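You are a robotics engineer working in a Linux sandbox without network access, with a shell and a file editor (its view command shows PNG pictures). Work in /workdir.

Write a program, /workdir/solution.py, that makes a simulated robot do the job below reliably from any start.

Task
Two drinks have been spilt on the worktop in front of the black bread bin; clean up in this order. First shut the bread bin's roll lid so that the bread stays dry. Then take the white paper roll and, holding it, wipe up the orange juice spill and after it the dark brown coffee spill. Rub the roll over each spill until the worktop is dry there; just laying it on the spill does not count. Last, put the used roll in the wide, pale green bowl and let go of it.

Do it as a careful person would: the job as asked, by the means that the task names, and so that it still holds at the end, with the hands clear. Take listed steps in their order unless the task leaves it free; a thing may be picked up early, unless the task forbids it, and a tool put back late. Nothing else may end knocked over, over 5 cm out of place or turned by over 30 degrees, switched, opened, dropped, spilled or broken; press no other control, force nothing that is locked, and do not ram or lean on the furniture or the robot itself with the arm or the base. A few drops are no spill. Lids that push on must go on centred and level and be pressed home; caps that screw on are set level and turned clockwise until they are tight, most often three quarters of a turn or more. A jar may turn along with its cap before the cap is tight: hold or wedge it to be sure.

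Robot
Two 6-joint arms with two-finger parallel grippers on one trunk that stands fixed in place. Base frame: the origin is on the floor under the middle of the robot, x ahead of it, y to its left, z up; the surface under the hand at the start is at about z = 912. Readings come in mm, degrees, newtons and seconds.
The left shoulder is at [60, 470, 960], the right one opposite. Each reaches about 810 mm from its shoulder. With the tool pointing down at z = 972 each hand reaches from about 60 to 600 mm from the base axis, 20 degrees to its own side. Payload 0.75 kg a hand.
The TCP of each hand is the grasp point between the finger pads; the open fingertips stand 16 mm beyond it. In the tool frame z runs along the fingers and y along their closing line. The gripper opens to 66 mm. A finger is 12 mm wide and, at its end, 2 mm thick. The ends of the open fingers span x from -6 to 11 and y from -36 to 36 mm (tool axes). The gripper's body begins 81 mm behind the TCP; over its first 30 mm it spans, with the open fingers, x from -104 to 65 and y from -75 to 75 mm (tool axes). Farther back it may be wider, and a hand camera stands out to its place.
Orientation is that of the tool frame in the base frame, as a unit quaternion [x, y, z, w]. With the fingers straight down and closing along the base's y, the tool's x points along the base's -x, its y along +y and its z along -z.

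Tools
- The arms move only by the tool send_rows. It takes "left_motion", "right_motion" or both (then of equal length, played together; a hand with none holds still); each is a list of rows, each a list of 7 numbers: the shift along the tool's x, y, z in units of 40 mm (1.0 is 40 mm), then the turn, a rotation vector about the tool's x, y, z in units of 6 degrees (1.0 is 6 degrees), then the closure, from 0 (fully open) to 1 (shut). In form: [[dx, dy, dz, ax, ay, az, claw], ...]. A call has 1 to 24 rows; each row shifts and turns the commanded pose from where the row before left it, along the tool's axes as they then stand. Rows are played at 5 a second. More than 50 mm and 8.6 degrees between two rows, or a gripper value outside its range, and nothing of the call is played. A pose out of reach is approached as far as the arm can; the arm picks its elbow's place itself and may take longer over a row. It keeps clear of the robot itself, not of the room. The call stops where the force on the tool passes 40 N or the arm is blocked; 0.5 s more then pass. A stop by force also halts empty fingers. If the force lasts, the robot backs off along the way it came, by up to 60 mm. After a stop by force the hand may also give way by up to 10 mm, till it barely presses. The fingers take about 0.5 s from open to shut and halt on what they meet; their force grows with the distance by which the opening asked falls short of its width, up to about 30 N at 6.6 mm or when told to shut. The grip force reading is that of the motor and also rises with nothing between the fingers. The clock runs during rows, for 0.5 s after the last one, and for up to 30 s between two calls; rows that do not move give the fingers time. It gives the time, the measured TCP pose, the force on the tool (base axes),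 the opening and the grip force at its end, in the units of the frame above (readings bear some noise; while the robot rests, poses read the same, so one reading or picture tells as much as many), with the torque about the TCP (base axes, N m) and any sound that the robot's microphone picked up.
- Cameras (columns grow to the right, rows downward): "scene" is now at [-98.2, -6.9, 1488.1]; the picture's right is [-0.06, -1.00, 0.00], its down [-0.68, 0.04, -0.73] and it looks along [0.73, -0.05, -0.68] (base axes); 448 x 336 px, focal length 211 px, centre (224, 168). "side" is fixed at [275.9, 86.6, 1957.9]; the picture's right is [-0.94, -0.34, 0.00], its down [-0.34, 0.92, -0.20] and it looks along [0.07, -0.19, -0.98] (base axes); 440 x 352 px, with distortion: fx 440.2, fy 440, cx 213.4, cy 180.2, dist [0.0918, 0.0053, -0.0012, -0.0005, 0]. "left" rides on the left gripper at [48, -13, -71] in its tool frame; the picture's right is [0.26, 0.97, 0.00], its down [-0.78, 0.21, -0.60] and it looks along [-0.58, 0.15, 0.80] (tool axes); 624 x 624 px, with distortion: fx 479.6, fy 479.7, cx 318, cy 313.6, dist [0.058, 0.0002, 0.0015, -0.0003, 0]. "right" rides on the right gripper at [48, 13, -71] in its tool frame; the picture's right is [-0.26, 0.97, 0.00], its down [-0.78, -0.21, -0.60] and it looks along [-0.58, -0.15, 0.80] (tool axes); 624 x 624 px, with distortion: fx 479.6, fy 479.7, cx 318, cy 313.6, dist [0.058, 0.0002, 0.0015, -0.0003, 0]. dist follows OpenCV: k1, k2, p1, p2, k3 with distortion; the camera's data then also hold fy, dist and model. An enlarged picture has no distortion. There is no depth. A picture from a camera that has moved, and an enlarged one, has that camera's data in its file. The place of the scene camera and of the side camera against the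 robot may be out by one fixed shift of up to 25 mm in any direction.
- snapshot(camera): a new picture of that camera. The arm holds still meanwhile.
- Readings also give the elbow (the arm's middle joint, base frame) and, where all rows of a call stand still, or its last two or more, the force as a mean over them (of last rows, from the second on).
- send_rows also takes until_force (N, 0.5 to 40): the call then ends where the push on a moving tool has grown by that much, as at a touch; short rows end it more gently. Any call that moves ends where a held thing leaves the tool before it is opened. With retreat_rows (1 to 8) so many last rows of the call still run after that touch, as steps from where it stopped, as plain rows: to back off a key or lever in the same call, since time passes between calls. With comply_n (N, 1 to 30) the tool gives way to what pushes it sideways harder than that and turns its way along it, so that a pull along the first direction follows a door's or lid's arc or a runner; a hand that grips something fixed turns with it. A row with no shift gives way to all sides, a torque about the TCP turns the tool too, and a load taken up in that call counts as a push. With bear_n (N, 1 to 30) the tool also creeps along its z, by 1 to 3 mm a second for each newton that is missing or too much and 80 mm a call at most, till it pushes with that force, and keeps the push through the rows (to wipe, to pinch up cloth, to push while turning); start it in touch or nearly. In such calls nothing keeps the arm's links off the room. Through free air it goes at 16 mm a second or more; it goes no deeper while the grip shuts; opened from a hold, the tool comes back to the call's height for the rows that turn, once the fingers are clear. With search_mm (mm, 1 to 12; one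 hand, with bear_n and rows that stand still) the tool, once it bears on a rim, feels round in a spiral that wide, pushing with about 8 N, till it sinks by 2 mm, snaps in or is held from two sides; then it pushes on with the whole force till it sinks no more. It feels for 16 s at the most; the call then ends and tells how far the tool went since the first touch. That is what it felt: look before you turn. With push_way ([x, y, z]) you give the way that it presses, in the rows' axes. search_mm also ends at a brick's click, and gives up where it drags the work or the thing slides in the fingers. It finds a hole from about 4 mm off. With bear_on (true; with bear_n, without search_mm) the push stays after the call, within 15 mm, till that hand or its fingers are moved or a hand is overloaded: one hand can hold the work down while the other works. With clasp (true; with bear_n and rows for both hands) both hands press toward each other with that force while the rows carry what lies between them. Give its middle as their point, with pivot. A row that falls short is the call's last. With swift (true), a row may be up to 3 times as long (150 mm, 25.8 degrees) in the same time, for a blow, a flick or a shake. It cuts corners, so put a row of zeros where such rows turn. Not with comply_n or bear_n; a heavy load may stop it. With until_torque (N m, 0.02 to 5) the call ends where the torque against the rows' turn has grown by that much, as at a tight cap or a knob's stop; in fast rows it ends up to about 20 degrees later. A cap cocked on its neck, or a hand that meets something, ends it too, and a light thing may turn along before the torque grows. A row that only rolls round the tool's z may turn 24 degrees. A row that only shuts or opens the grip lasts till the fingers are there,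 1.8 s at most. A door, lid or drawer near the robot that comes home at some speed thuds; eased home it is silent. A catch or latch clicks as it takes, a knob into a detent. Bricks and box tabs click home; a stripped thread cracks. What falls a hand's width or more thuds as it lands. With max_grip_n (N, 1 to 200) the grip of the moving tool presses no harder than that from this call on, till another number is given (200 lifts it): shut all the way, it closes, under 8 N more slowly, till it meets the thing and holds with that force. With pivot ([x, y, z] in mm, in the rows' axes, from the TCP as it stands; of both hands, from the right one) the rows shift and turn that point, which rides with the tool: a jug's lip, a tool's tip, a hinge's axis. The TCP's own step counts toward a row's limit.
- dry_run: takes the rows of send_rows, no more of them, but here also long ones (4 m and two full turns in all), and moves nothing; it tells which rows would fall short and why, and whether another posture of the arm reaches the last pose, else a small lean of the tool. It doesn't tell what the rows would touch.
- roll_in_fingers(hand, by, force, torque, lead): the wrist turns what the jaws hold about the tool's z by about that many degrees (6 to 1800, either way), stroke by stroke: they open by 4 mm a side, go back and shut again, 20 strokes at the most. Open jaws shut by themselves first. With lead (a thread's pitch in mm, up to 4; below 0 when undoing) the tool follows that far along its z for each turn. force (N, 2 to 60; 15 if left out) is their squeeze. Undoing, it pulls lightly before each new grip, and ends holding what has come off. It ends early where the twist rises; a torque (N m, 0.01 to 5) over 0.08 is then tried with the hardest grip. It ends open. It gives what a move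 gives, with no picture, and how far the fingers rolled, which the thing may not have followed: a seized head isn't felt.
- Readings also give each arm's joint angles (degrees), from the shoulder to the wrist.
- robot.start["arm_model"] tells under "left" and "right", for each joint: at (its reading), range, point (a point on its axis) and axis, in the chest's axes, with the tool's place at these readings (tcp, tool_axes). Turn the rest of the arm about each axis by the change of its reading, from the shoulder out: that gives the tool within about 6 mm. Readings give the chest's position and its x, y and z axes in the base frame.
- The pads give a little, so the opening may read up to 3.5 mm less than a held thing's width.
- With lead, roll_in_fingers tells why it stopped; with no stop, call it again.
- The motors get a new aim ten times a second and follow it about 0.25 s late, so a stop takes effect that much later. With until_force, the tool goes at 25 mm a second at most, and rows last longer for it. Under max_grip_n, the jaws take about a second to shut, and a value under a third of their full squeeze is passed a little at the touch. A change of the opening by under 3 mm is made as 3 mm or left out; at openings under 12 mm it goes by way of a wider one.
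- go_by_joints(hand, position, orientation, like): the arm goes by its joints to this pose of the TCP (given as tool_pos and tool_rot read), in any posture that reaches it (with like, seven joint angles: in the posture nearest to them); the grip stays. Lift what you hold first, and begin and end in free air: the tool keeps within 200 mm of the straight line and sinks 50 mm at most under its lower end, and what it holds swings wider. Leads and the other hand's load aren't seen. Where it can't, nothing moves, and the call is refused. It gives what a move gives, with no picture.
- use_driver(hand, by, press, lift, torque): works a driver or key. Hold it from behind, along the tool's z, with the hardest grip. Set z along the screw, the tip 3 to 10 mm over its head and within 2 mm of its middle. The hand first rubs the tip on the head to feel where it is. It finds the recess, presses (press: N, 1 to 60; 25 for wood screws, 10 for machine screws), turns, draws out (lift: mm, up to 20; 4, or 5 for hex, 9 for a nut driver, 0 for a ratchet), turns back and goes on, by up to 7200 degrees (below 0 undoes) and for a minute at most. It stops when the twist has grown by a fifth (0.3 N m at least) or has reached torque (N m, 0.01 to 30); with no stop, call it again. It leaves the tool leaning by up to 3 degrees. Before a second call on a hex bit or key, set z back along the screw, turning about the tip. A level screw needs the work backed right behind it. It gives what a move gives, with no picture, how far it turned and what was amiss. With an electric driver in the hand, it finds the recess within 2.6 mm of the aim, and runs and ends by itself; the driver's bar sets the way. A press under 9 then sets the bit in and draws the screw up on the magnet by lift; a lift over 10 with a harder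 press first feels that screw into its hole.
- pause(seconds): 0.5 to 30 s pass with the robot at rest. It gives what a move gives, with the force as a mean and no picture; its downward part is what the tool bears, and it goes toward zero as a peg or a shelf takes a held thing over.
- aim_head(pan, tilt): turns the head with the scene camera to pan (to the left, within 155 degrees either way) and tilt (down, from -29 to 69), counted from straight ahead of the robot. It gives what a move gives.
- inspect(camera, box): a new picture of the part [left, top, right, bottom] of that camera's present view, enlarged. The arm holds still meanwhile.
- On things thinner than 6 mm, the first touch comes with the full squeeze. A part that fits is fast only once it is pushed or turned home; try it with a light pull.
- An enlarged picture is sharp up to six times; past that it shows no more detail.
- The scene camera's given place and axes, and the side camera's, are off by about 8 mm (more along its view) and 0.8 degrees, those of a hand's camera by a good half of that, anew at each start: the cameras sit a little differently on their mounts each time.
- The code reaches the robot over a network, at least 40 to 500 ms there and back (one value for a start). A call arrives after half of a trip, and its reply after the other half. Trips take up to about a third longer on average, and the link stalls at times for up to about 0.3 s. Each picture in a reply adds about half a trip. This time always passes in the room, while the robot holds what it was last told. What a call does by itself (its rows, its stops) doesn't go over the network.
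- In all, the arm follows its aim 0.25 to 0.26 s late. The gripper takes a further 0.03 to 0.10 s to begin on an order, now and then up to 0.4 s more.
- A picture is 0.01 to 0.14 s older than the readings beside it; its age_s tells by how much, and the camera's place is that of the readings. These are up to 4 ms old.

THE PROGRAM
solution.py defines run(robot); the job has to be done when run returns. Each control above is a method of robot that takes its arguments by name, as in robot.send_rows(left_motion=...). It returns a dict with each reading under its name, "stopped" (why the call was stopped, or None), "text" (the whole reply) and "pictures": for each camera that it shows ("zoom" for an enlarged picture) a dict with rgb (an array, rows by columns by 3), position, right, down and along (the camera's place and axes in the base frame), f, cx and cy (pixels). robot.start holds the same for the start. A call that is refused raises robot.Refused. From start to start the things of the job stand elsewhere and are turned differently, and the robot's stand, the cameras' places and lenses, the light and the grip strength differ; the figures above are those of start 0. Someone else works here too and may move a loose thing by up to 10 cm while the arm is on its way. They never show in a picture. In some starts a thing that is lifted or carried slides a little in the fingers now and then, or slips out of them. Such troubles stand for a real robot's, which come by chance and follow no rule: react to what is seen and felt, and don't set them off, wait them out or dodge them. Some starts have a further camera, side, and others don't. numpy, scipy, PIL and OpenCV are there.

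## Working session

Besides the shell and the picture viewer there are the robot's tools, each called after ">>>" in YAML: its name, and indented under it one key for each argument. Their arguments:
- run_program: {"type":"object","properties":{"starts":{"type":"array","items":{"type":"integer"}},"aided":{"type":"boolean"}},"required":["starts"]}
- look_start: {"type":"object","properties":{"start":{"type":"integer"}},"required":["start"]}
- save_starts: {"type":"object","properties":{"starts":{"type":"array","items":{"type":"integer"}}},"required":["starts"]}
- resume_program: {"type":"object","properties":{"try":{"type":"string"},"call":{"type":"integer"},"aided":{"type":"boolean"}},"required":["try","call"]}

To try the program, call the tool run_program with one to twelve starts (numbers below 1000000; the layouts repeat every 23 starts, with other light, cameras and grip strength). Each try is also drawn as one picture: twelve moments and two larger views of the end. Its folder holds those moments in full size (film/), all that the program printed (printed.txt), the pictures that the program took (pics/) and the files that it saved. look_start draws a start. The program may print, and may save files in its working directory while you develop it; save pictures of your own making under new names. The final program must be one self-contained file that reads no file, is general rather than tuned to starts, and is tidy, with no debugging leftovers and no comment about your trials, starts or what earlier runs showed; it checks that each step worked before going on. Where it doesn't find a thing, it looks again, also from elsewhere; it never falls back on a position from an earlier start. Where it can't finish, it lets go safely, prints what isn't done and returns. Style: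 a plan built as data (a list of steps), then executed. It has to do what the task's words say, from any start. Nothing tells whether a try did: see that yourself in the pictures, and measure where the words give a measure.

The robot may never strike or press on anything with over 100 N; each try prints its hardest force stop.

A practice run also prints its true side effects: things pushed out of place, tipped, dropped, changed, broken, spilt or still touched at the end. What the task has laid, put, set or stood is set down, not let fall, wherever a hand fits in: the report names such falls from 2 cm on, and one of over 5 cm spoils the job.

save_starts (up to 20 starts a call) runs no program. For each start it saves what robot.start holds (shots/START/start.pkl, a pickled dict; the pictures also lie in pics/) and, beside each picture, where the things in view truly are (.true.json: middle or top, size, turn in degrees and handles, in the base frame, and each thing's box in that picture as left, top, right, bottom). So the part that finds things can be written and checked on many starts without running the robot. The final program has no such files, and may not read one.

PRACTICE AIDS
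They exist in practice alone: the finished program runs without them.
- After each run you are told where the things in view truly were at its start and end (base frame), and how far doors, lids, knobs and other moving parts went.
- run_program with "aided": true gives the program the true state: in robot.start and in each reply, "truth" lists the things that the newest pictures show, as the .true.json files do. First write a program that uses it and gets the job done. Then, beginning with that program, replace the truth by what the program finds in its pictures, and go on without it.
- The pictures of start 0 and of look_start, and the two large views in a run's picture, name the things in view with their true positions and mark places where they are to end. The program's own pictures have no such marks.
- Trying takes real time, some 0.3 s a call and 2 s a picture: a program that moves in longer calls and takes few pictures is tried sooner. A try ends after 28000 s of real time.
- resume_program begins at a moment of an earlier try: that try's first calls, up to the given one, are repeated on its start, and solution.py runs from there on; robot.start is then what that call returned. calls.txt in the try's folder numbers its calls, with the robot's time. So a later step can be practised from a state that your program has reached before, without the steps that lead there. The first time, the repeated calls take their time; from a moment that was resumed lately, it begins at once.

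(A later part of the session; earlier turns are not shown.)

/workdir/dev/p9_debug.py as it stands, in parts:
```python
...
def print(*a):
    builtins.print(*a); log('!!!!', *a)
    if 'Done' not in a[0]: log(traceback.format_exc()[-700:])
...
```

View /workdir/dev/m2.png

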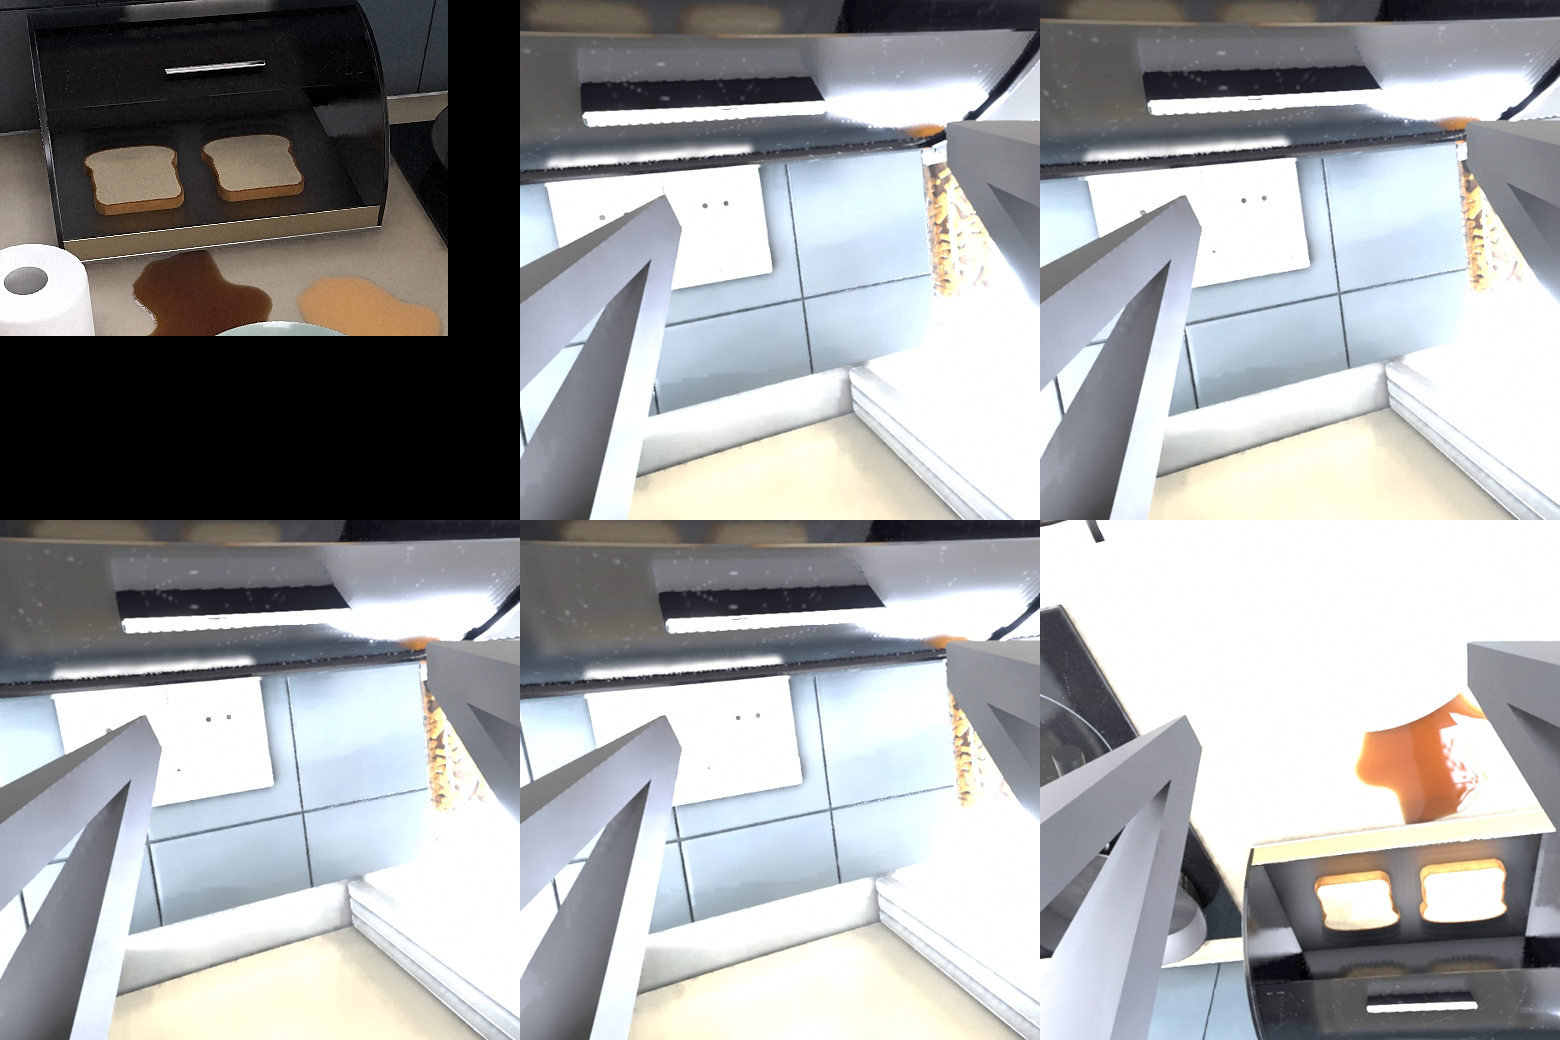

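View /workdir/dev/ends039.png

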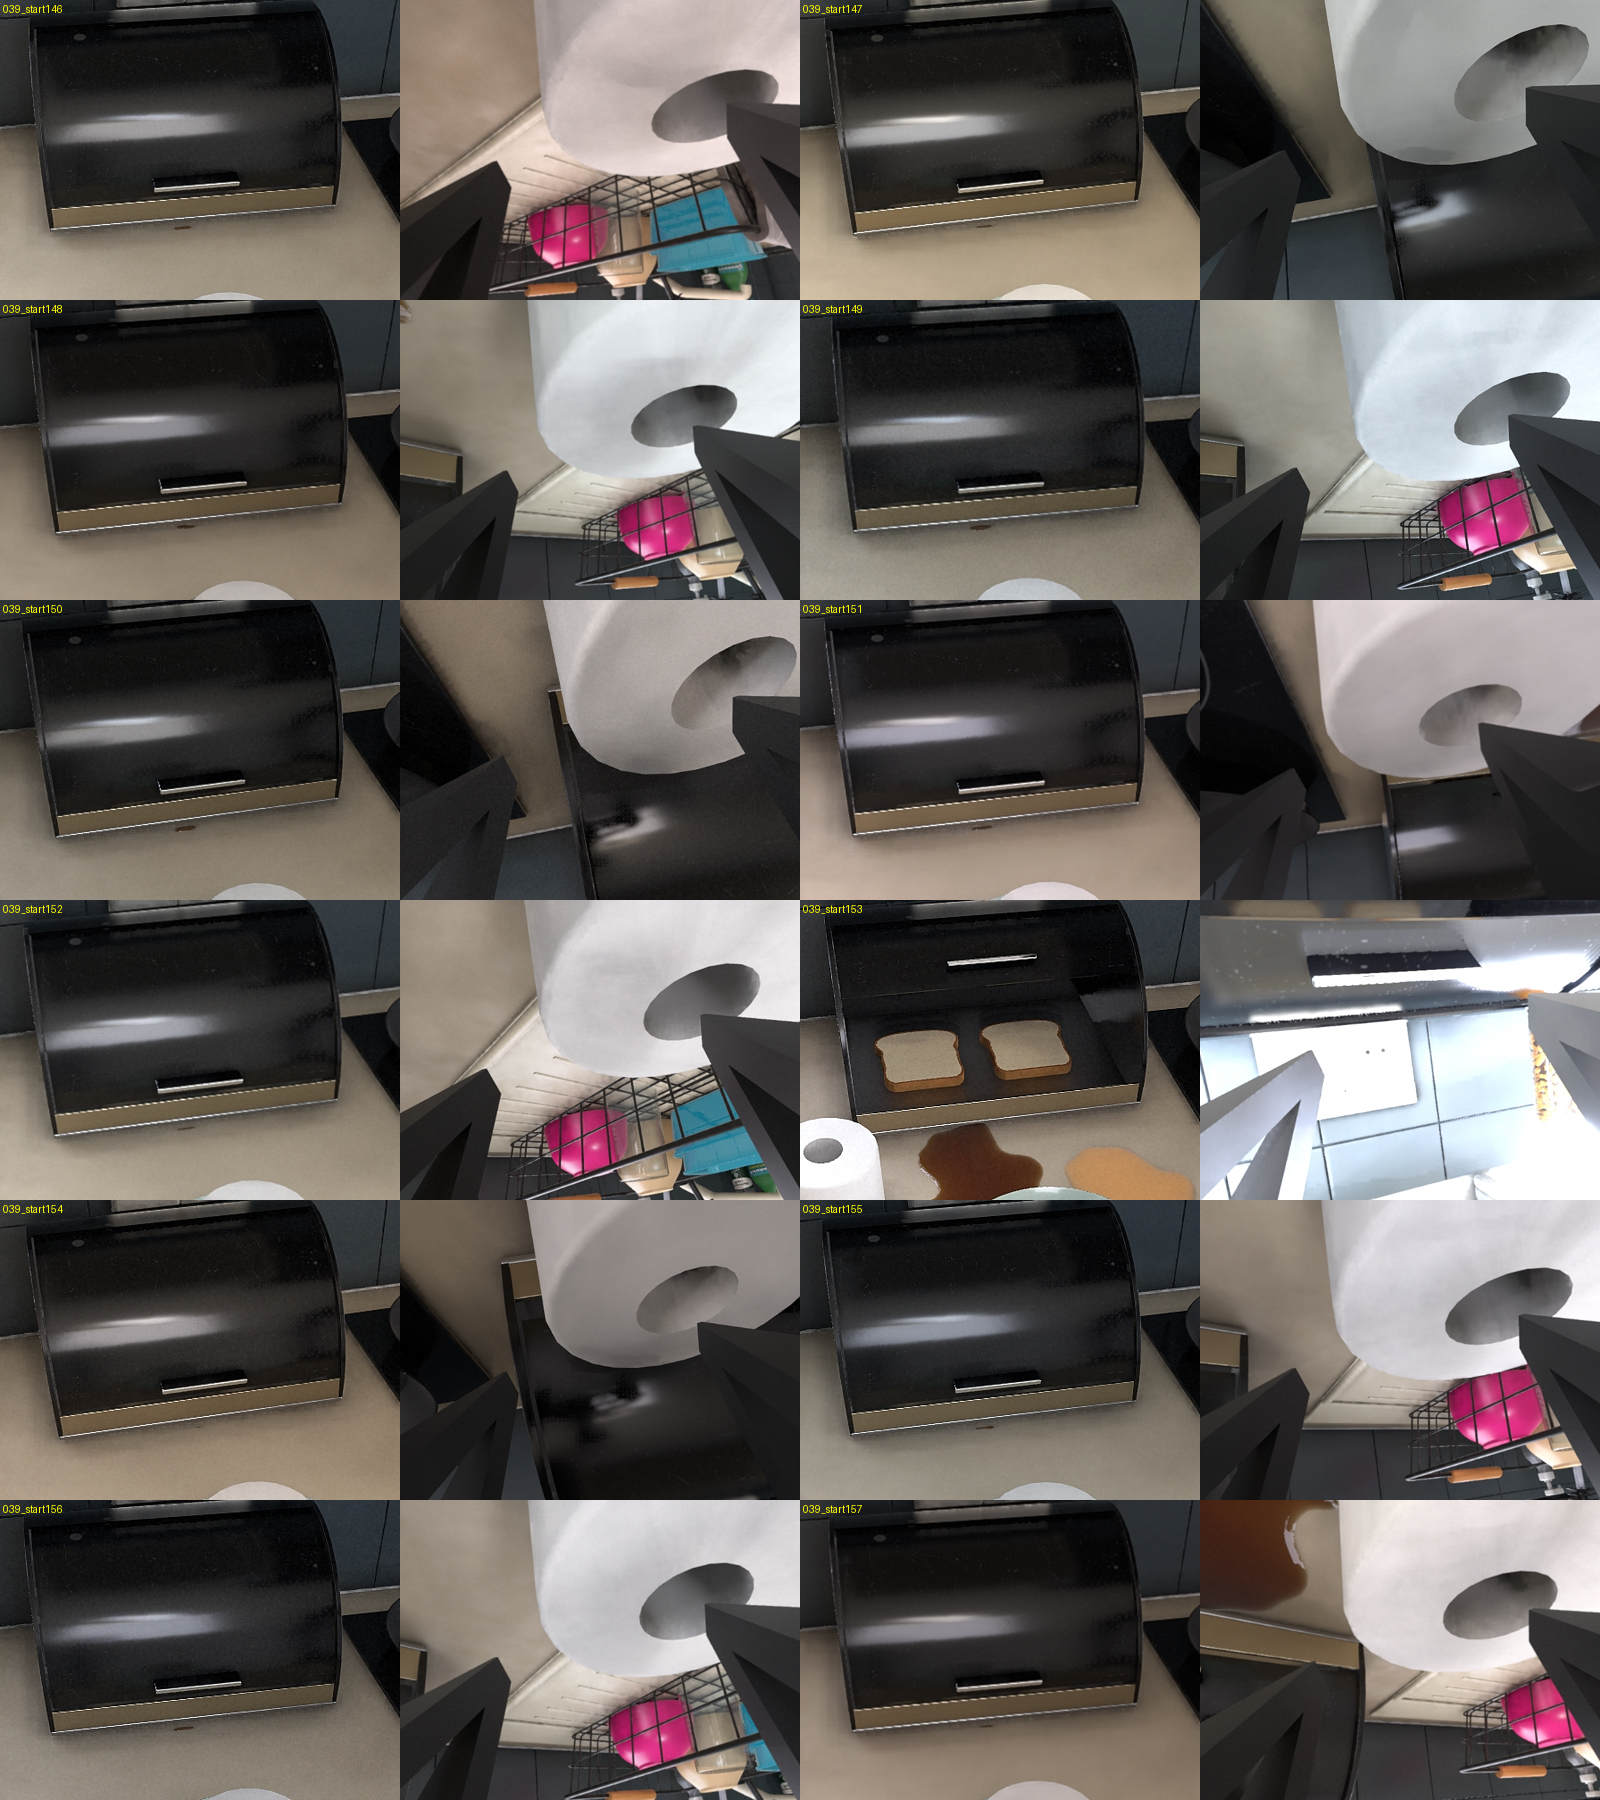

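```bash
cd /workdir && cp solution.py solution_039.py && cat > dev/expo.py <<'E'
import glob, re, sys, numpy as np
from PIL import Image
seen={}
for d in sorted(glob.glob('runs/*_start*/pics'))+sorted(glob.glob('shots/*/pics')):
    m=re.search(r'start(\d+)|shots/(\d+)',d); s=int(m.group(1) or m.group(2))
    if s in seen: continue
    r={}
    for cam in ('right','left','scene'):
        fs=sorted(glob.glob(d+f'/000_{cam}.png'))
        if not fs: continue
        a=np.asarray(Image.open(fs[0]).convert('RGB')).astype(float)
        r[cam]=(a.mean(), (a.min(-1)>250).mean(), np.percentile(a.mean(-1),90))
    if len(r)==3: seen[s]=r
print(len(seen))
for cam in ('right','left','scene'):
    o=sorted(seen,key=lambda s:-seen[s][cam][0])
    print(cam,'bright',[(s,int(seen[s][cam][0]),round(seen[s][cam][1],2)) for s in o[:10]])
    print(cam,'dark',[(s,int(seen[s][cam][0]),int(seen[s][cam][2])) for s in o[-6:]], 'median',int(seen[o[len(o)//2]][cam][0]))
E
python3 dev/expo.py; ls shots | tr '\n' ' '; python3 - <<'E'
from PIL import Image
d='/workdir/runs/039_start153/pics/'
fs=['000_right','000_left','011_right','000_scene']
W=400
im=Image.new('RGB',(W*4,W))
for i,f in enumerate(fs):
    a=Image.open(d+f+'.png'); a.thumbnail((W,W)); im.paste(a,(i*W,0))
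im.save('/workdir/dev/m2.png')
E
cat runs/039_start153/pics/000_right.json
```

```text
93
right bright [(153, 191, np.float64(0.45)), (139, 129, np.float64(0.06)), (129, 124, np.float64(0.0)), (31, 119, np.float64(0.01)), (101, 118, np.float64(0.01)), (134, 116, np.float64(0.01)), (141, 114, np.float64(0.0)), (137, 114, np.float64(0.02)), (9, 113, np.float64(0.0)), (1, 112, np.float64(0.0))]
right dark [(48, 82, 147), (133, 81, 148), (7, 81, 158), (16, 81, 154), (156, 79, 144), (22, 76, 141)] median 99
left bright [(14, 149, np.float64(0.03)), (127, 147, np.float64(0.02)), (29, 141, np.float64(0.03)), (23, 138, np.float64(0.02)), (151, 133, np.float64(0.01)), (17, 132, np.float64(0.0)), (123, 132, np.float64(0.0)), (103, 130, np.float64(0.0)), (137, 129, np.float64(0.0)), (114, 129, np.float64(0.0))]
left dark [(152, 99, 166), (145, 98, 170), (3, 97, 160), (7, 94, 162), (144, 94, 155), (2, 92, 153)] median 116
scene bright [(123, 141, np.float64(0.07)), (131, 134, np.float64(0.06)), (109, 134, np.float64(0.04)), (129, 130, np.float64(0.05)), (14, 125, np.float64(0.03)), (127, 125, np.float64(0.04)), (114, 124, np.float64(0.02)), (53, 123, np.float64(0.02)), (103, 122, np.float64(0.01)), (147, 122, np.float64(0.02))]
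scene dark [(156, 93, 170), (48, 93, 161), (26, 92, 159), (133, 92, 161), (104, 91, 158), (132, 89, 163)] median 107
0 1 10 11 12 13 14 15 16 17 18 19 2 20 21 22 23 24 25 26 27 28 29 3 30 31 4 5 6 7 8 9 {"position": [251.6, -175.5, 1260.5], "right": [0.2545, 0.967, -0.0103], "down": [0.7806, -0.1993, 0.5924], "along": [0.5708, -0.1588, -0.8056], "f": 479.6, "cx": 318.0, "cy": 313.6, "fy": 479.7, "dist": [0.058, 0.0002, 0.0015, -0.0003, 0], "model": "radial", "age_s": 0.044}
```

View /workdir/dev/m2.png

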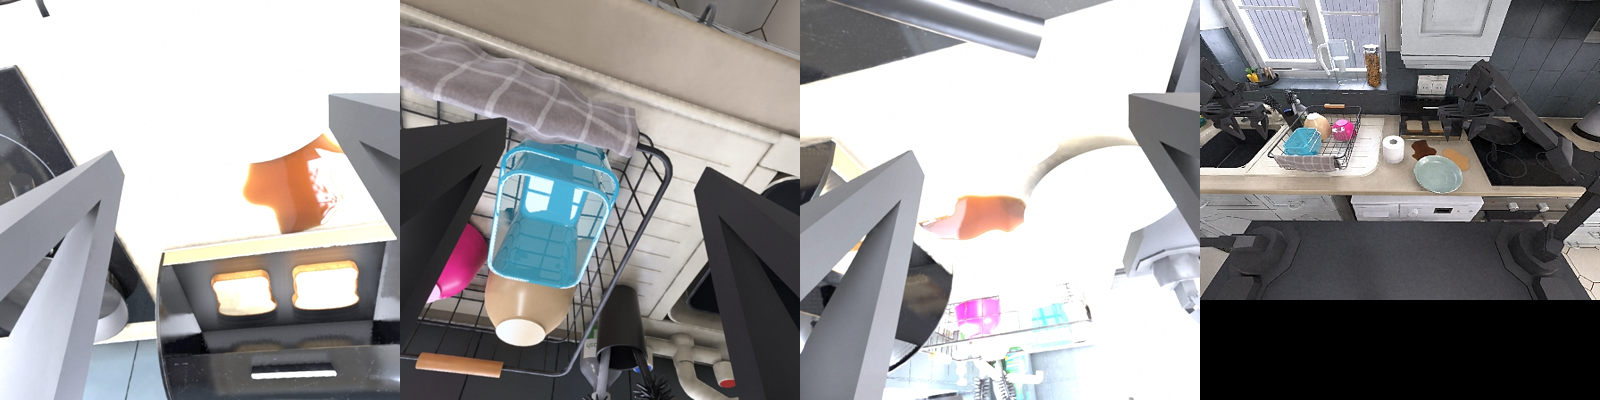

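>>> save_starts:
  starts: [200,201,202,203,204,205,206,207,208,209,210,211,212,213,214,215,216,217,218,219]

```text
shots/200: start.pkl, pics/000_scene.true.json, pics/000_right.true.json, pics/000_left.true.json, pics/000_side.true.json
shots/201: start.pkl, pics/000_scene.true.json, pics/000_right.true.json, pics/000_left.true.json, pics/000_side.true.json
shots/202: start.pkl, pics/000_scene.true.json, pics/000_right.true.json, pics/000_left.true.json, pics/000_side.true.json
shots/203: start.pkl, pics/000_scene.true.json, pics/000_right.true.json, pics/000_left.true.json, pics/000_side.true.json
shots/204: start.pkl, pics/000_scene.true.json, pics/000_right.true.json, pics/000_left.true.json, pics/000_side.true.json
shots/205: start.pkl, pics/000_scene.true.json, pics/000_right.true.json, pics/000_left.true.json, pics/000_side.true.json
shots/206: start.pkl, pics/000_scene.true.json, pics/000_right.true.json, pics/000_left.true.json, pics/000_side.true.json
shots/207: start.pkl, pics/000_scene.true.json, pics/000_right.true.json, pics/000_left.true.json, pics/000_side.true.json
shots/208: start.pkl, pics/000_scene.true.json, pics/000_right.true.json, pics/000_left.true.json, pics/000_side.true.json
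shots/209: start.pkl, pics/000_scene.true.json, pics/000_right.true.json, pics/000_left.true.json, pics/000_side.true.json
shots/210: start.pkl, pics/000_scene.true.json, pics/000_right.true.json, pics/000_left.true.json, pics/000_side.true.json
shots/211: start.pkl, pics/000_scene.true.json, pics/000_right.true.json, pics/000_left.true.json, pics/000_side.true.json
shots/212: start.pkl, pics/000_scene.true.json, pics/000_right.true.json, pics/000_left.true.json, pics/000_side.true.json
shots/213: start.pkl, pics/000_scene.true.json, pics/000_right.true.json, pics/000_left.true.json, pics/000_side.true.json
shots/214: start.pkl, pics/000_scene.true.json, pics/000_right.true.json, pics/000_left.true.json, pics/000_side.true.json
shots/215: start.pkl, pics/000_scene.true.json, pics/000_right.true.json, pics/000_left.true.json, pics/000_side.true.json
shots/216: start.pkl, pics/000_scene.true.json, pics/000_right.true.json, pics/000_left.true.json, pics/000_side.true.json
shots/217: start.pkl, pics/000_scene.true.json, pics/000_right.true.json, pics/000_left.true.json, pics/000_side.true.json
shots/218: start.pkl, pics/000_scene.true.json, pics/000_right.true.json, pics/000_left.true.json, pics/000_side.true.json
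shots/219: start.pkl, pics/000_scene.true.json, pics/000_right.true.json, pics/000_left.true.json, pics/000_side.true.json
```

>>> save_starts:
  starts: [176,199,222,245,268,291,314,337,360,383,406,429,452,475,498,521,544,567,590,613]

```text
shots/176: start.pkl, pics/000_scene.true.json, pics/000_right.true.json, pics/000_left.true.json, pics/000_side.true.json
shots/199: start.pkl, pics/000_scene.true.json, pics/000_right.true.json, pics/000_left.true.json, pics/000_side.true.json
shots/222: start.pkl, pics/000_scene.true.json, pics/000_right.true.json, pics/000_left.true.json, pics/000_side.true.json
shots/245: start.pkl, pics/000_scene.true.json, pics/000_right.true.json, pics/000_left.true.json, pics/000_side.true.json
shots/268: start.pkl, pics/000_scene.true.json, pics/000_right.true.json, pics/000_left.true.json, pics/000_side.true.json
shots/291: start.pkl, pics/000_scene.true.json, pics/000_right.true.json, pics/000_left.true.json, pics/000_side.true.json
shots/314: start.pkl, pics/000_scene.true.json, pics/000_right.true.json, pics/000_left.true.json, pics/000_side.true.json
shots/337: start.pkl, pics/000_scene.true.json, pics/000_right.true.json, pics/000_left.true.json, pics/000_side.true.json
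shots/360: start.pkl, pics/000_scene.true.json, pics/000_right.true.json, pics/000_left.true.json, pics/000_side.true.json
shots/383: start.pkl, pics/000_scene.true.json, pics/000_right.true.json, pics/000_left.true.json, pics/000_side.true.json
shots/406: start.pkl, pics/000_scene.true.json, pics/000_right.true.json, pics/000_left.true.json, pics/000_side.true.json
shots/429: start.pkl, pics/000_scene.true.json, pics/000_right.true.json, pics/000_left.true.json, pics/000_side.true.json
shots/452: start.pkl, pics/000_scene.true.json, pics/000_right.true.json, pics/000_left.true.json, pics/000_side.true.json
shots/475: start.pkl, pics/000_scene.true.json, pics/000_right.true.json, pics/000_left.true.json, pics/000_side.true.json
shots/498: start.pkl, pics/000_scene.true.json, pics/000_right.true.json, pics/000_left.true.json, pics/000_side.true.json
shots/521: start.pkl, pics/000_scene.true.json, pics/000_right.true.json, pics/000_left.true.json, pics/000_side.true.json
shots/544: start.pkl, pics/000_scene.true.json, pics/000_right.true.json, pics/000_left.true.json, pics/000_side.true.json
shots/567: start.pkl, pics/000_scene.true.json, pics/000_right.true.json, pics/000_left.true.json, pics/000_side.true.json
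shots/590: start.pkl, pics/000_scene.true.json, pics/000_right.true.json, pics/000_left.true.json, pics/000_side.true.json
shots/613: start.pkl, pics/000_scene.true.json, pics/000_right.true.json, pics/000_left.true.json, pics/000_side.true.json
```

>>> save_starts:
  starts: [700,701,702,703,704,705,706,707,708,709,710,711,712,713,714,715,716,717,718,719]

```text
shots/700: start.pkl, pics/000_scene.true.json, pics/000_right.true.json, pics/000_left.true.json, pics/000_side.true.json
shots/701: start.pkl, pics/000_scene.true.json, pics/000_right.true.json, pics/000_left.true.json, pics/000_side.true.json
shots/702: start.pkl, pics/000_scene.true.json, pics/000_right.true.json, pics/000_left.true.json, pics/000_side.true.json
shots/703: start.pkl, pics/000_scene.true.json, pics/000_right.true.json, pics/000_left.true.json, pics/000_side.true.json
shots/704: start.pkl, pics/000_scene.true.json, pics/000_right.true.json, pics/000_left.true.json, pics/000_side.true.json
shots/705: start.pkl, pics/000_scene.true.json, pics/000_right.true.json, pics/000_left.true.json, pics/000_side.true.json
shots/706: start.pkl, pics/000_scene.true.json, pics/000_right.true.json, pics/000_left.true.json, pics/000_side.true.json
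shots/707: start.pkl, pics/000_scene.true.json, pics/000_right.true.json, pics/000_left.true.json, pics/000_side.true.json
shots/708: start.pkl, pics/000_scene.true.json, pics/000_right.true.json, pics/000_left.true.json, pics/000_side.true.json
shots/709: start.pkl, pics/000_scene.true.json, pics/000_right.true.json, pics/000_left.true.json, pics/000_side.true.json
shots/710: start.pkl, pics/000_scene.true.json, pics/000_right.true.json, pics/000_left.true.json, pics/000_side.true.json
shots/711: start.pkl, pics/000_scene.true.json, pics/000_right.true.json, pics/000_left.true.json, pics/000_side.true.json
shots/712: start.pkl, pics/000_scene.true.json, pics/000_right.true.json, pics/000_left.true.json, pics/000_side.true.json
shots/713: start.pkl, pics/000_scene.true.json, pics/000_right.true.json, pics/000_left.true.json, pics/000_side.true.json
shots/714: start.pkl, pics/000_scene.true.json, pics/000_right.true.json, pics/000_left.true.json, pics/000_side.true.json
shots/715: start.pkl, pics/000_scene.true.json, pics/000_right.true.json, pics/000_left.true.json, pics/000_side.true.json
shots/716: start.pkl, pics/000_scene.true.json, pics/000_right.true.json, pics/000_left.true.json, pics/000_side.true.json
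shots/717: start.pkl, pics/000_scene.true.json, pics/000_right.true.json, pics/000_left.true.json, pics/000_side.true.json
shots/718: start.pkl, pics/000_scene.true.json, pics/000_right.true.json, pics/000_left.true.json, pics/000_side.true.json
shots/719: start.pkl, pics/000_scene.true.json, pics/000_right.true.json, pics/000_left.true.json, pics/000_side.true.json
```

>>> save_starts:
  starts: [720,721,722,723,724,725,726,727,728,729,730,731,732,733,734,735,736,737,738,739]

```text
shots/720: start.pkl, pics/000_scene.true.json, pics/000_right.true.json, pics/000_left.true.json, pics/000_side.true.json
shots/721: start.pkl, pics/000_scene.true.json, pics/000_right.true.json, pics/000_left.true.json, pics/000_side.true.json
shots/722: start.pkl, pics/000_scene.true.json, pics/000_right.true.json, pics/000_left.true.json, pics/000_side.true.json
shots/723: start.pkl, pics/000_scene.true.json, pics/000_right.true.json, pics/000_left.true.json, pics/000_side.true.json
shots/724: start.pkl, pics/000_scene.true.json, pics/000_right.true.json, pics/000_left.true.json, pics/000_side.true.json
shots/725: start.pkl, pics/000_scene.true.json, pics/000_right.true.json, pics/000_left.true.json, pics/000_side.true.json
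shots/726: start.pkl, pics/000_scene.true.json, pics/000_right.true.json, pics/000_left.true.json, pics/000_side.true.json
shots/727: start.pkl, pics/000_scene.true.json, pics/000_right.true.json, pics/000_left.true.json, pics/000_side.true.json
shots/728: start.pkl, pics/000_scene.true.json, pics/000_right.true.json, pics/000_left.true.json, pics/000_side.true.json
shots/729: start.pkl, pics/000_scene.true.json, pics/000_right.true.json, pics/000_left.true.json, pics/000_side.true.json
shots/730: start.pkl, pics/000_scene.true.json, pics/000_right.true.json, pics/000_left.true.json, pics/000_side.true.json
shots/731: start.pkl, pics/000_scene.true.json, pics/000_right.true.json, pics/000_left.true.json, pics/000_side.true.json
shots/732: start.pkl, pics/000_scene.true.json, pics/000_right.true.json, pics/000_left.true.json, pics/000_side.true.json
shots/733: start.pkl, pics/000_scene.true.json, pics/000_right.true.json, pics/000_left.true.json, pics/000_side.true.json
shots/734: start.pkl, pics/000_scene.true.json, pics/000_right.true.json, pics/000_left.true.json, pics/000_side.true.json
shots/735: start.pkl, pics/000_scene.true.json, pics/000_right.true.json, pics/000_left.true.json, pics/000_side.true.json
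shots/736: start.pkl, pics/000_scene.true.json, pics/000_right.true.json, pics/000_left.true.json, pics/000_side.true.json
shots/737: start.pkl, pics/000_scene.true.json, pics/000_right.true.json, pics/000_left.true.json, pics/000_side.true.json
shots/738: start.pkl, pics/000_scene.true.json, pics/000_right.true.json, pics/000_left.true.json, pics/000_side.true.json
shots/739: start.pkl, pics/000_scene.true.json, pics/000_right.true.json, pics/000_left.true.json, pics/000_side.true.json
```

>>> save_starts:
  starts: [740,741,742,743,744,745,746,747,748,749,750,751,752,753,754,755,756,757,758,759]

```text
shots/740: start.pkl, pics/000_scene.true.json, pics/000_right.true.json, pics/000_left.true.json, pics/000_side.true.json
shots/741: start.pkl, pics/000_scene.true.json, pics/000_right.true.json, pics/000_left.true.json, pics/000_side.true.json
shots/742: start.pkl, pics/000_scene.true.json, pics/000_right.true.json, pics/000_left.true.json, pics/000_side.true.json
shots/743: start.pkl, pics/000_scene.true.json, pics/000_right.true.json, pics/000_left.true.json, pics/000_side.true.json
shots/744: start.pkl, pics/000_scene.true.json, pics/000_right.true.json, pics/000_left.true.json, pics/000_side.true.json
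shots/745: start.pkl, pics/000_scene.true.json, pics/000_right.true.json, pics/000_left.true.json, pics/000_side.true.json
shots/746: start.pkl, pics/000_scene.true.json, pics/000_right.true.json, pics/000_left.true.json, pics/000_side.true.json
shots/747: start.pkl, pics/000_scene.true.json, pics/000_right.true.json, pics/000_left.true.json, pics/000_side.true.json
shots/748: start.pkl, pics/000_scene.true.json, pics/000_right.true.json, pics/000_left.true.json, pics/000_side.true.json
shots/749: start.pkl, pics/000_scene.true.json, pics/000_right.true.json, pics/000_left.true.json, pics/000_side.true.json
shots/750: start.pkl, pics/000_scene.true.json, pics/000_right.true.json, pics/000_left.true.json, pics/000_side.true.json
shots/751: start.pkl, pics/000_scene.true.json, pics/000_right.true.json, pics/000_left.true.json, pics/000_side.true.json
shots/752: start.pkl, pics/000_scene.true.json, pics/000_right.true.json, pics/000_left.true.json, pics/000_side.true.json
shots/753: start.pkl, pics/000_scene.true.json, pics/000_right.true.json, pics/000_left.true.json, pics/000_side.true.json
shots/754: start.pkl, pics/000_scene.true.json, pics/000_right.true.json, pics/000_left.true.json, pics/000_side.true.json
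shots/755: start.pkl, pics/000_scene.true.json, pics/000_right.true.json, pics/000_left.true.json, pics/000_side.true.json
shots/756: start.pkl, pics/000_scene.true.json, pics/000_right.true.json, pics/000_left.true.json, pics/000_side.true.json
shots/757: start.pkl, pics/000_scene.true.json, pics/000_right.true.json, pics/000_left.true.json, pics/000_side.true.json
shots/758: start.pkl, pics/000_scene.true.json, pics/000_right.true.json, pics/000_left.true.json, pics/000_side.true.json
shots/759: start.pkl, pics/000_scene.true.json, pics/000_right.true.json, pics/000_left.true.json, pics/000_side.true.json
```

```bash
cd /workdir && sed -i 's/round(seen\[s\]\[cam\]\[1\],2)/float(round(seen[s][cam][1],2))/' dev/expo.py && python3 dev/expo.py
```

```text
193
right bright [(153, 191, 0.45), (730, 143, 0.04), (139, 129, 0.06), (129, 124, 0.0), (747, 122, 0.0), (759, 119, 0.01), (31, 119, 0.01), (718, 119, 0.01), (101, 118, 0.01), (210, 118, 0.01)]
right dark [(22, 76, 141), (213, 76, 152), (613, 76, 142), (176, 76, 144), (756, 75, 151), (710, 74, 152)] median 97
left bright [(204, 159, 0.07), (14, 149, 0.03), (751, 148, 0.03), (127, 147, 0.02), (733, 147, 0.03), (721, 143, 0.0), (29, 141, 0.03), (23, 138, 0.02), (720, 135, 0.01), (717, 135, 0.0)]
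left dark [(7, 94, 162), (704, 94, 162), (144, 94, 155), (209, 93, 159), (701, 93, 151), (2, 92, 153)] median 116
scene bright [(123, 141, 0.07), (733, 134, 0.08), (131, 134, 0.06), (109, 134, 0.04), (129, 130, 0.05), (314, 126, 0.02), (14, 125, 0.03), (127, 125, 0.04), (114, 124, 0.02), (53, 123, 0.02)]
scene dark [(715, 90, 169), (132, 89, 163), (217, 89, 161), (719, 88, 160), (214, 87, 157), (590, 84, 152)] median 107
```

```bash
cd /workdir && python3 - <<'E'
import glob
from PIL import Image, ImageDraw
W,H=266,200
rows=[]
for s in (149,151):
    fs=sorted(glob.glob(f'runs/039_start{s}/pics/*_zoom.png'))
    print(s,[f.split('/')[-1][:3] for f in fs])
    rows.append(fs[4:16])
im=Image.new('RGB',(W*6,H*4))
for r,fs in enumerate(rows):
    for i,f in enumerate(fs):
        a=Image.open(f).convert('RGB').resize((W,H)); ImageDraw.Draw(a).text((3,3),f[14:17]+' '+f.split('/')[-1][:3],fill='yellow')
        im.paste(a,((i%6)*W,(2*r+i//6)*H))
im.save('dev/m2.png')
W,H=400,300
im=Image.new('RGB',(W*4,H*3))
for i,s in enumerate(range(146,158)):
    fs=sorted(glob.glob(f'runs/039_start{s}/pics/*_zoom.png'))
    a=Image.open(fs[-2]).convert('RGB').resize((W,H)); ImageDraw.Draw(a).text((3,3),str(s),fill='yellow')
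    im.paste(a,((i%4)*W,(i//4)*H))
im.save('dev/m3.png')
E
```

```text
149 ['007', '009', '015', '029', '031', '043', '056', '078', '093', '109', '123', '146', '148', '151', '154', '156', '164', '167', '169', '192', '198', '203', '206', '208', '211', '213', '216', '227', '228']
151 ['008', '010', '016', '032', '035', '052', '066', '081', '099', '101', '122', '125', '128', '130', '133', '142', '144', '146', '172', '183', '194', '200', '204', '207', '209', '211', '213', '216', '227', '228']
```

View /workdir/dev/m2.png

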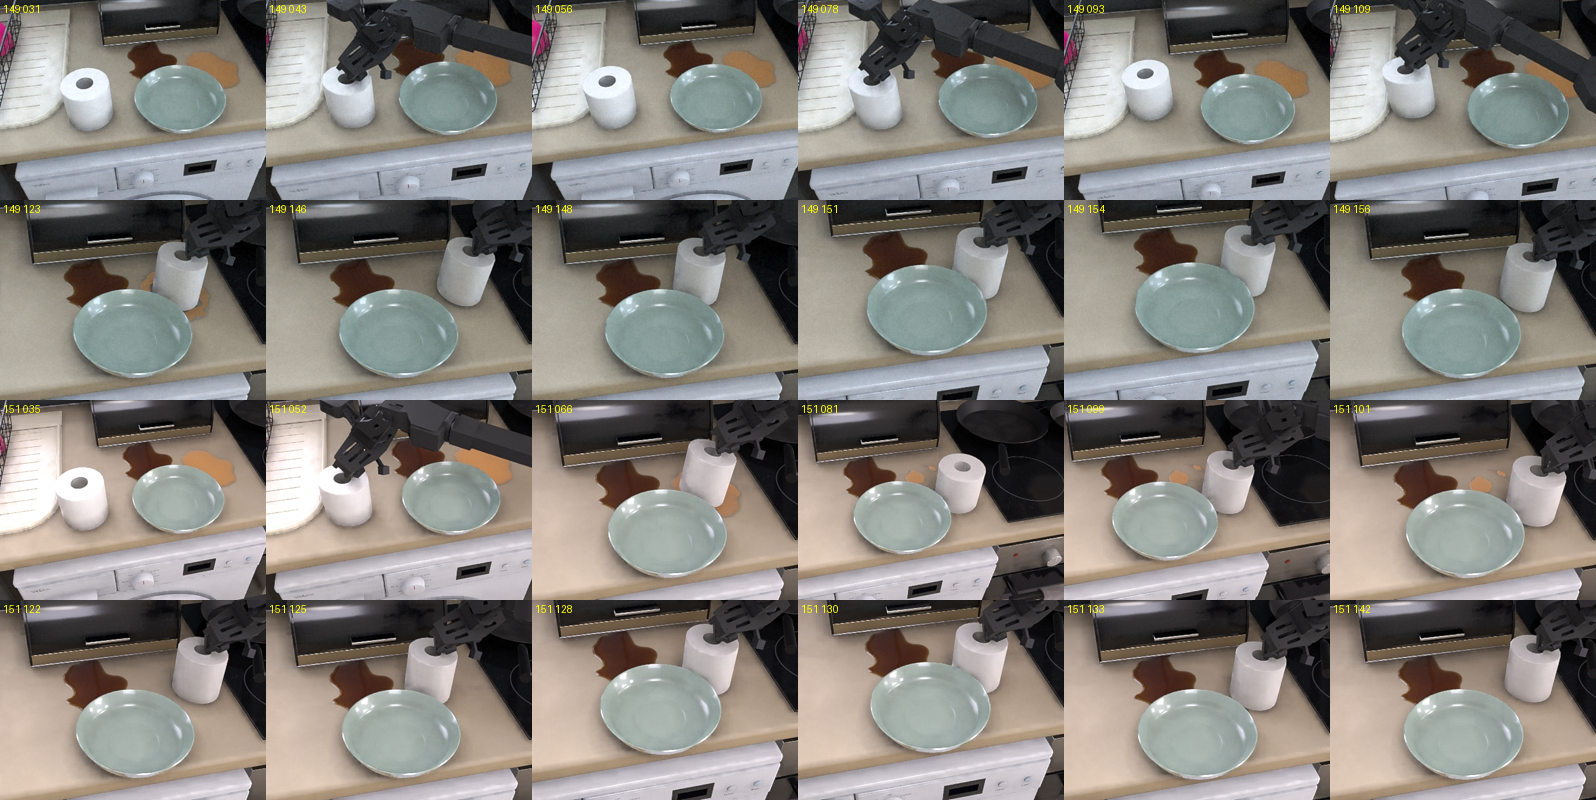

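View /workdir/dev/m3.png

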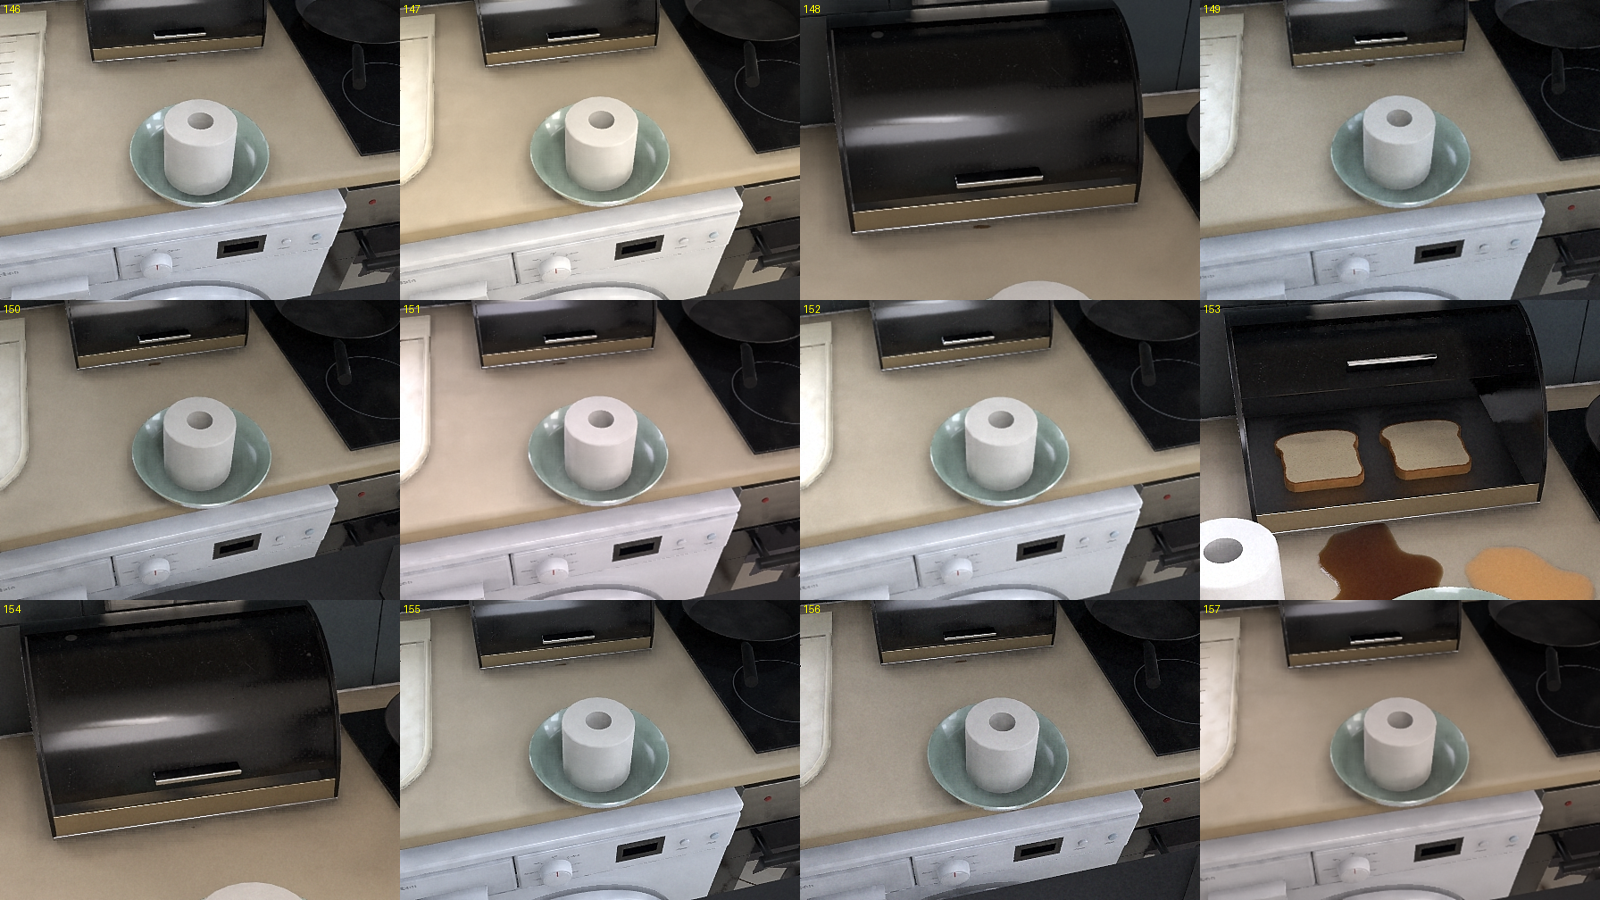

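```bash
cd /workdir && cat dev/t25.py; echo ------; cat dev/t30.py; echo ------; cat dev/p9_debug.py; grep -h "handle_angle" runs/038_start154/log.txt runs/038_start138/log.txt runs/038_start140/log.txt 2>/dev/null | head -20; ls runs/038_start138 | head -20
```

```text
import sys,glob,json,os,re,time
from t20 import load,mont,Image
exec(''.join(open('/workdir/dev/'+f).read() for f in('p1_head.py','p2_see.py','p3_arm.py','p4_job.py')))
np.set_printoptions(precision=0,suppress=True)
class Fake:
    def __init__(s,d): s.f=sorted(f for f in glob.glob(d+'/pics/*.png') if os.path.basename(f)[:3]!='000' and os.path.exists(f[:-3]+'json')); s.d=d
    def nxt(s,k):
        while not s.f[0].endswith(k+'.png'): s.f.pop(0)
        return {'pictures':{k:load(s.f.pop(0))}}
    def aim_head(s,**k): pass
    def snapshot(s,camera): return s.nxt(camera)
    def inspect(s,**k): return s.nxt('zoom')
def one(d):
    r=Fake(d); s=Scene(r); s.survey(0,0); out=d.split('start')[1]; im=np.zeros(CELLS.shape[:2]+(3,),np.uint8)
    im[length(CELLS-s.bowl)<103]=(90,140,90)
    for cam,name in(('right','juice'),('left','coffee')):
        try:
            v=View(r.snapshot(cam)['pictures'][cam]); 
            if cam=='left':
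                s.bowl=np.array([float(x) for x in re.findall(r'look_under_rim None off.*bowl \[([^\]]*)\]',open(d+'/log.txt').read())[1].split()])
            t=time.time(); a=s.map_under_rim(v,name); out+=f' | {name} {a[1]:.0f} {a[2]} {area(s.wet[name]):.0f} {time.time()-t:.1f}s'
        except (Trouble,IndexError) as e: out+=f' | {e}'
        im[s.wet[name]]=(255,160,0) if cam=='right' else (160,60,20)
    return out,im[40:240,60:300][::-1,::-1]
if __name__=='__main__':
    from multiprocessing import Pool
    ds=sorted(glob.glob('/workdir/runs/02[348]_*'))
    res=Pool(6).map(one,ds)
    print('\n'.join(r[0] for r in res))
    mont([Image.fromarray(r[1]) for r in res],'/workdir/dev/m1.png',6,labels=[d.split('start')[1] for d in ds])
------
from t25 import *
from PIL import ImageDraw
def go(d):
    r=Fake(d); s=Scene(r); s.survey(0,0); f0=s.front.copy()
    z=sorted(glob.glob(d+'/pics/*zoom.png'))
    out=[]
    for f in (z[1],z[-1]):
        v=View(load(f),s.shift); s.find_bin_again(v); w=worktop_colour(v,s.bowl)
        t=np.arange(-70,70,0.33); dd=np.arange(15,-45,-0.33)
        P=at_height(s.front+dd[:,None,None]*s.inward-t[None,:,None]*s.along_bin(),912)
        c=v.at(P); im=np.clip((np.exp(np.nan_to_num(c))-8)*1.5,0,255).astype(np.uint8)
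        wet=warmth(c-w)>0.22; e=wet&~ndimage.binary_erosion(wet); im[e]=(255,0,0)
        for k,col in((0,(255,255,255)),(-6,(0,255,0)),(-12,(0,255,255)),(-16,(255,255,0))): im[np.argmin(abs(dd-k)),::6]=col
        out.append(Image.fromarray(im))
    return out
if __name__=='__main__':
    from multiprocessing import Pool
    ds=[d for d in sorted(glob.glob('/workdir/runs/%s_*'%sys.argv[1])) if '116' not in d]
    res=Pool(6).map(go,ds)
    mont([i for r in res for i in r],'/workdir/dev/m1.png',4,labels=[d[-3:] for d in ds for _ in 'ab'])
------


# ---- development wrapper
import builtins, traceback, pickle, functools
np.set_printoptions(precision=1, suppress=True, linewidth=220)
_f = open('log.txt', 'w')
def log(*a):
    _f.write(' '.join(str(x) for x in a) + '\n'); _f.flush()
def print(*a):
    builtins.print(*a); log('!!!!', *a)
    if 'Done' not in a[0]: log(traceback.format_exc()[-700:])
_S = {'n': 0, 'truth': {}, 'job': None, 'k': 0}
class _Robot:
    def __init__(s, r):
        s.r = r; s.start = dict(r.start); s.Refused = r.Refused; s.start['pictures'] = dict(s.start.get('pictures') or {})
        for c in ('left', 'right'):
            if c not in s.start['pictures']: s.start['pictures'][c] = r.snapshot(camera=c)['pictures'][c]
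    def __getattr__(s, name):
        def call(**kw):
            rep = getattr(s.r, name)(**kw); _S['n'] += 1
            if name in ('send_rows', 'go_by_joints'):
                side = kw.get('hand') or ('left' if 'left_motion' in kw else 'right'); arm = getattr(_S['job'], side)
                ex = [l for l in rep['text'].split('\n') if not l.startswith(('clock', 'left_', 'right_', 'chest', 'head', 'left j', 'right j'))]
                log('  ', _S['n'], side[0], len(kw.get(side + '_motion', [])), 'B' if 'bear_n' in kw else '', 't', rep['clock'], 'tcp', rep[side + '_tool_pos'], 'aim', arm.aim, 'F', rep[side + '_wrist_force'], 'gap', rep[side + '_finger_gap'], ex or '', rep['stopped'] or '')
            elif 'truth' in rep:
                log('  ', _S['n'], name, kw.get('camera', ''), [(t['name'][:6], t['centre'], t.get('tilt', t.get('now')), t.get('yaw')) for t in rep['truth'] if t['name'] in ('toilet roll', 'pasta bowl', 'bread bin roll')])
            else: log('  ', _S['n'], name, kw.get('camera', ''))
            return rep
        return call
def _brief(v):
    if isinstance(v, np.ndarray): return v if v.size < 7 else '[%s]' % (v.sum() if v.dtype == bool else len(v))
    if isinstance(v, (tuple, list)): return ' '.join(str(_brief(x)) for x in v[:4])
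    if isinstance(v, float): return round(v, 2)
    return v if isinstance(v, (int, str, dict, type(None))) else getattr(v, 'name', '')
def _wrap(f, state=False):
    @functools.wraps(f)
    def g(*a, **k):
        if state: log('>', f.__name__, *[_brief(x) for x in a[1:]])
        r = f(*a, **k); j = _S['job']; s = j and j.scene
        log('<', f.__name__, _brief(r), *(('off', j.offset, 'z', j.stand_z, 'bowl', s.bowl, 'front', s.front, round(bearing(s.inward), 1), {n: int(w.sum() * 4) for n, w in s.wet.items()}) if state and hasattr(s, 'wet') else ()))
        if f.__name__ in ('check_spill', 'look_under_rim'):
            im = np.zeros(CELLS.shape[:2] + (3,), np.uint8); im[s.room() > 0] = 60; im[s.spills['juice'] | s.spills['coffee']] += 40; im[length(CELLS - s.bowl) < 103] = (90, 140, 90); im[s.bin_distance(CELLS) == 0] = (120, 60, 60)
            im[s.wet['juice']] = (0, 160, 255); im[s.wet['coffee']] = (0, 0, 255)
            if 'loop' in _S: im[cell_of(_S['loop'])] = 255
            cv2.imwrite('map_%03d.png' % _S['n'], im[20:260, 40:320][::-1, ::-1])
        if f.__name__ == 'rubbing_loop': _S['loop'] = r
        return r
    return g
for _n in ('fit_core', 'fit_roll', 'fit_fingers', 'spot_roll', 'align_with_map', 'rubbing_loop'): globals()[_n] = _wrap(globals()[_n])
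Scene.handle_angle = _wrap(Scene.handle_angle)
for _n in ('fetch', 'grasp', 'carry', 'check_spill', 'ease_bowl', 'rub', 'rub_along_bin', 'set_down', 'look_under_rim', 'let_go', 'recover', 'look_at_held_roll'): setattr(Job, _n, _wrap(getattr(Job, _n), True))
PLAN = [(w, _wrap(m, True), a, t) for w, m, a, t in PLAN]
_init = Job.__init__
def _init2(self, robot): _init(self, robot); _S['job'] = self
Job.__init__ = _init2
_run = run
def run(robot):
    r = _Robot(robot); _run(r)
    j = _S['job']; s = j.scene
    try:
        s.zoom(at_height(s.bowl + [120, -30], WORKTOP), 230)
        t = s.bowl + j.offset + [80, -70]
        j.right.move([[t[0], t[1] - 215, 1110]], tool_axes(90, 22)); r.snapshot(camera='right'); j.right.park()
    except Exception as e: log('dev look', e)
< handle_angle 56.8
< handle_angle 9.8
< handle_angle 13.4
< handle_angle 10.2
< handle_angle 57.0
< handle_angle 9.8
< handle_angle 13.0
< handle_angle 9.8
calls.txt
film
film.png
log.txt
map_011.png
map_080.png
map_094.png
map_096.png
map_103.png
map_109.png
map_111.png
map_113.png
map_115.png
map_134.png
map_143.png
map_152.png
map_190.png
map_191.png
map_203.png
map_217.png
```

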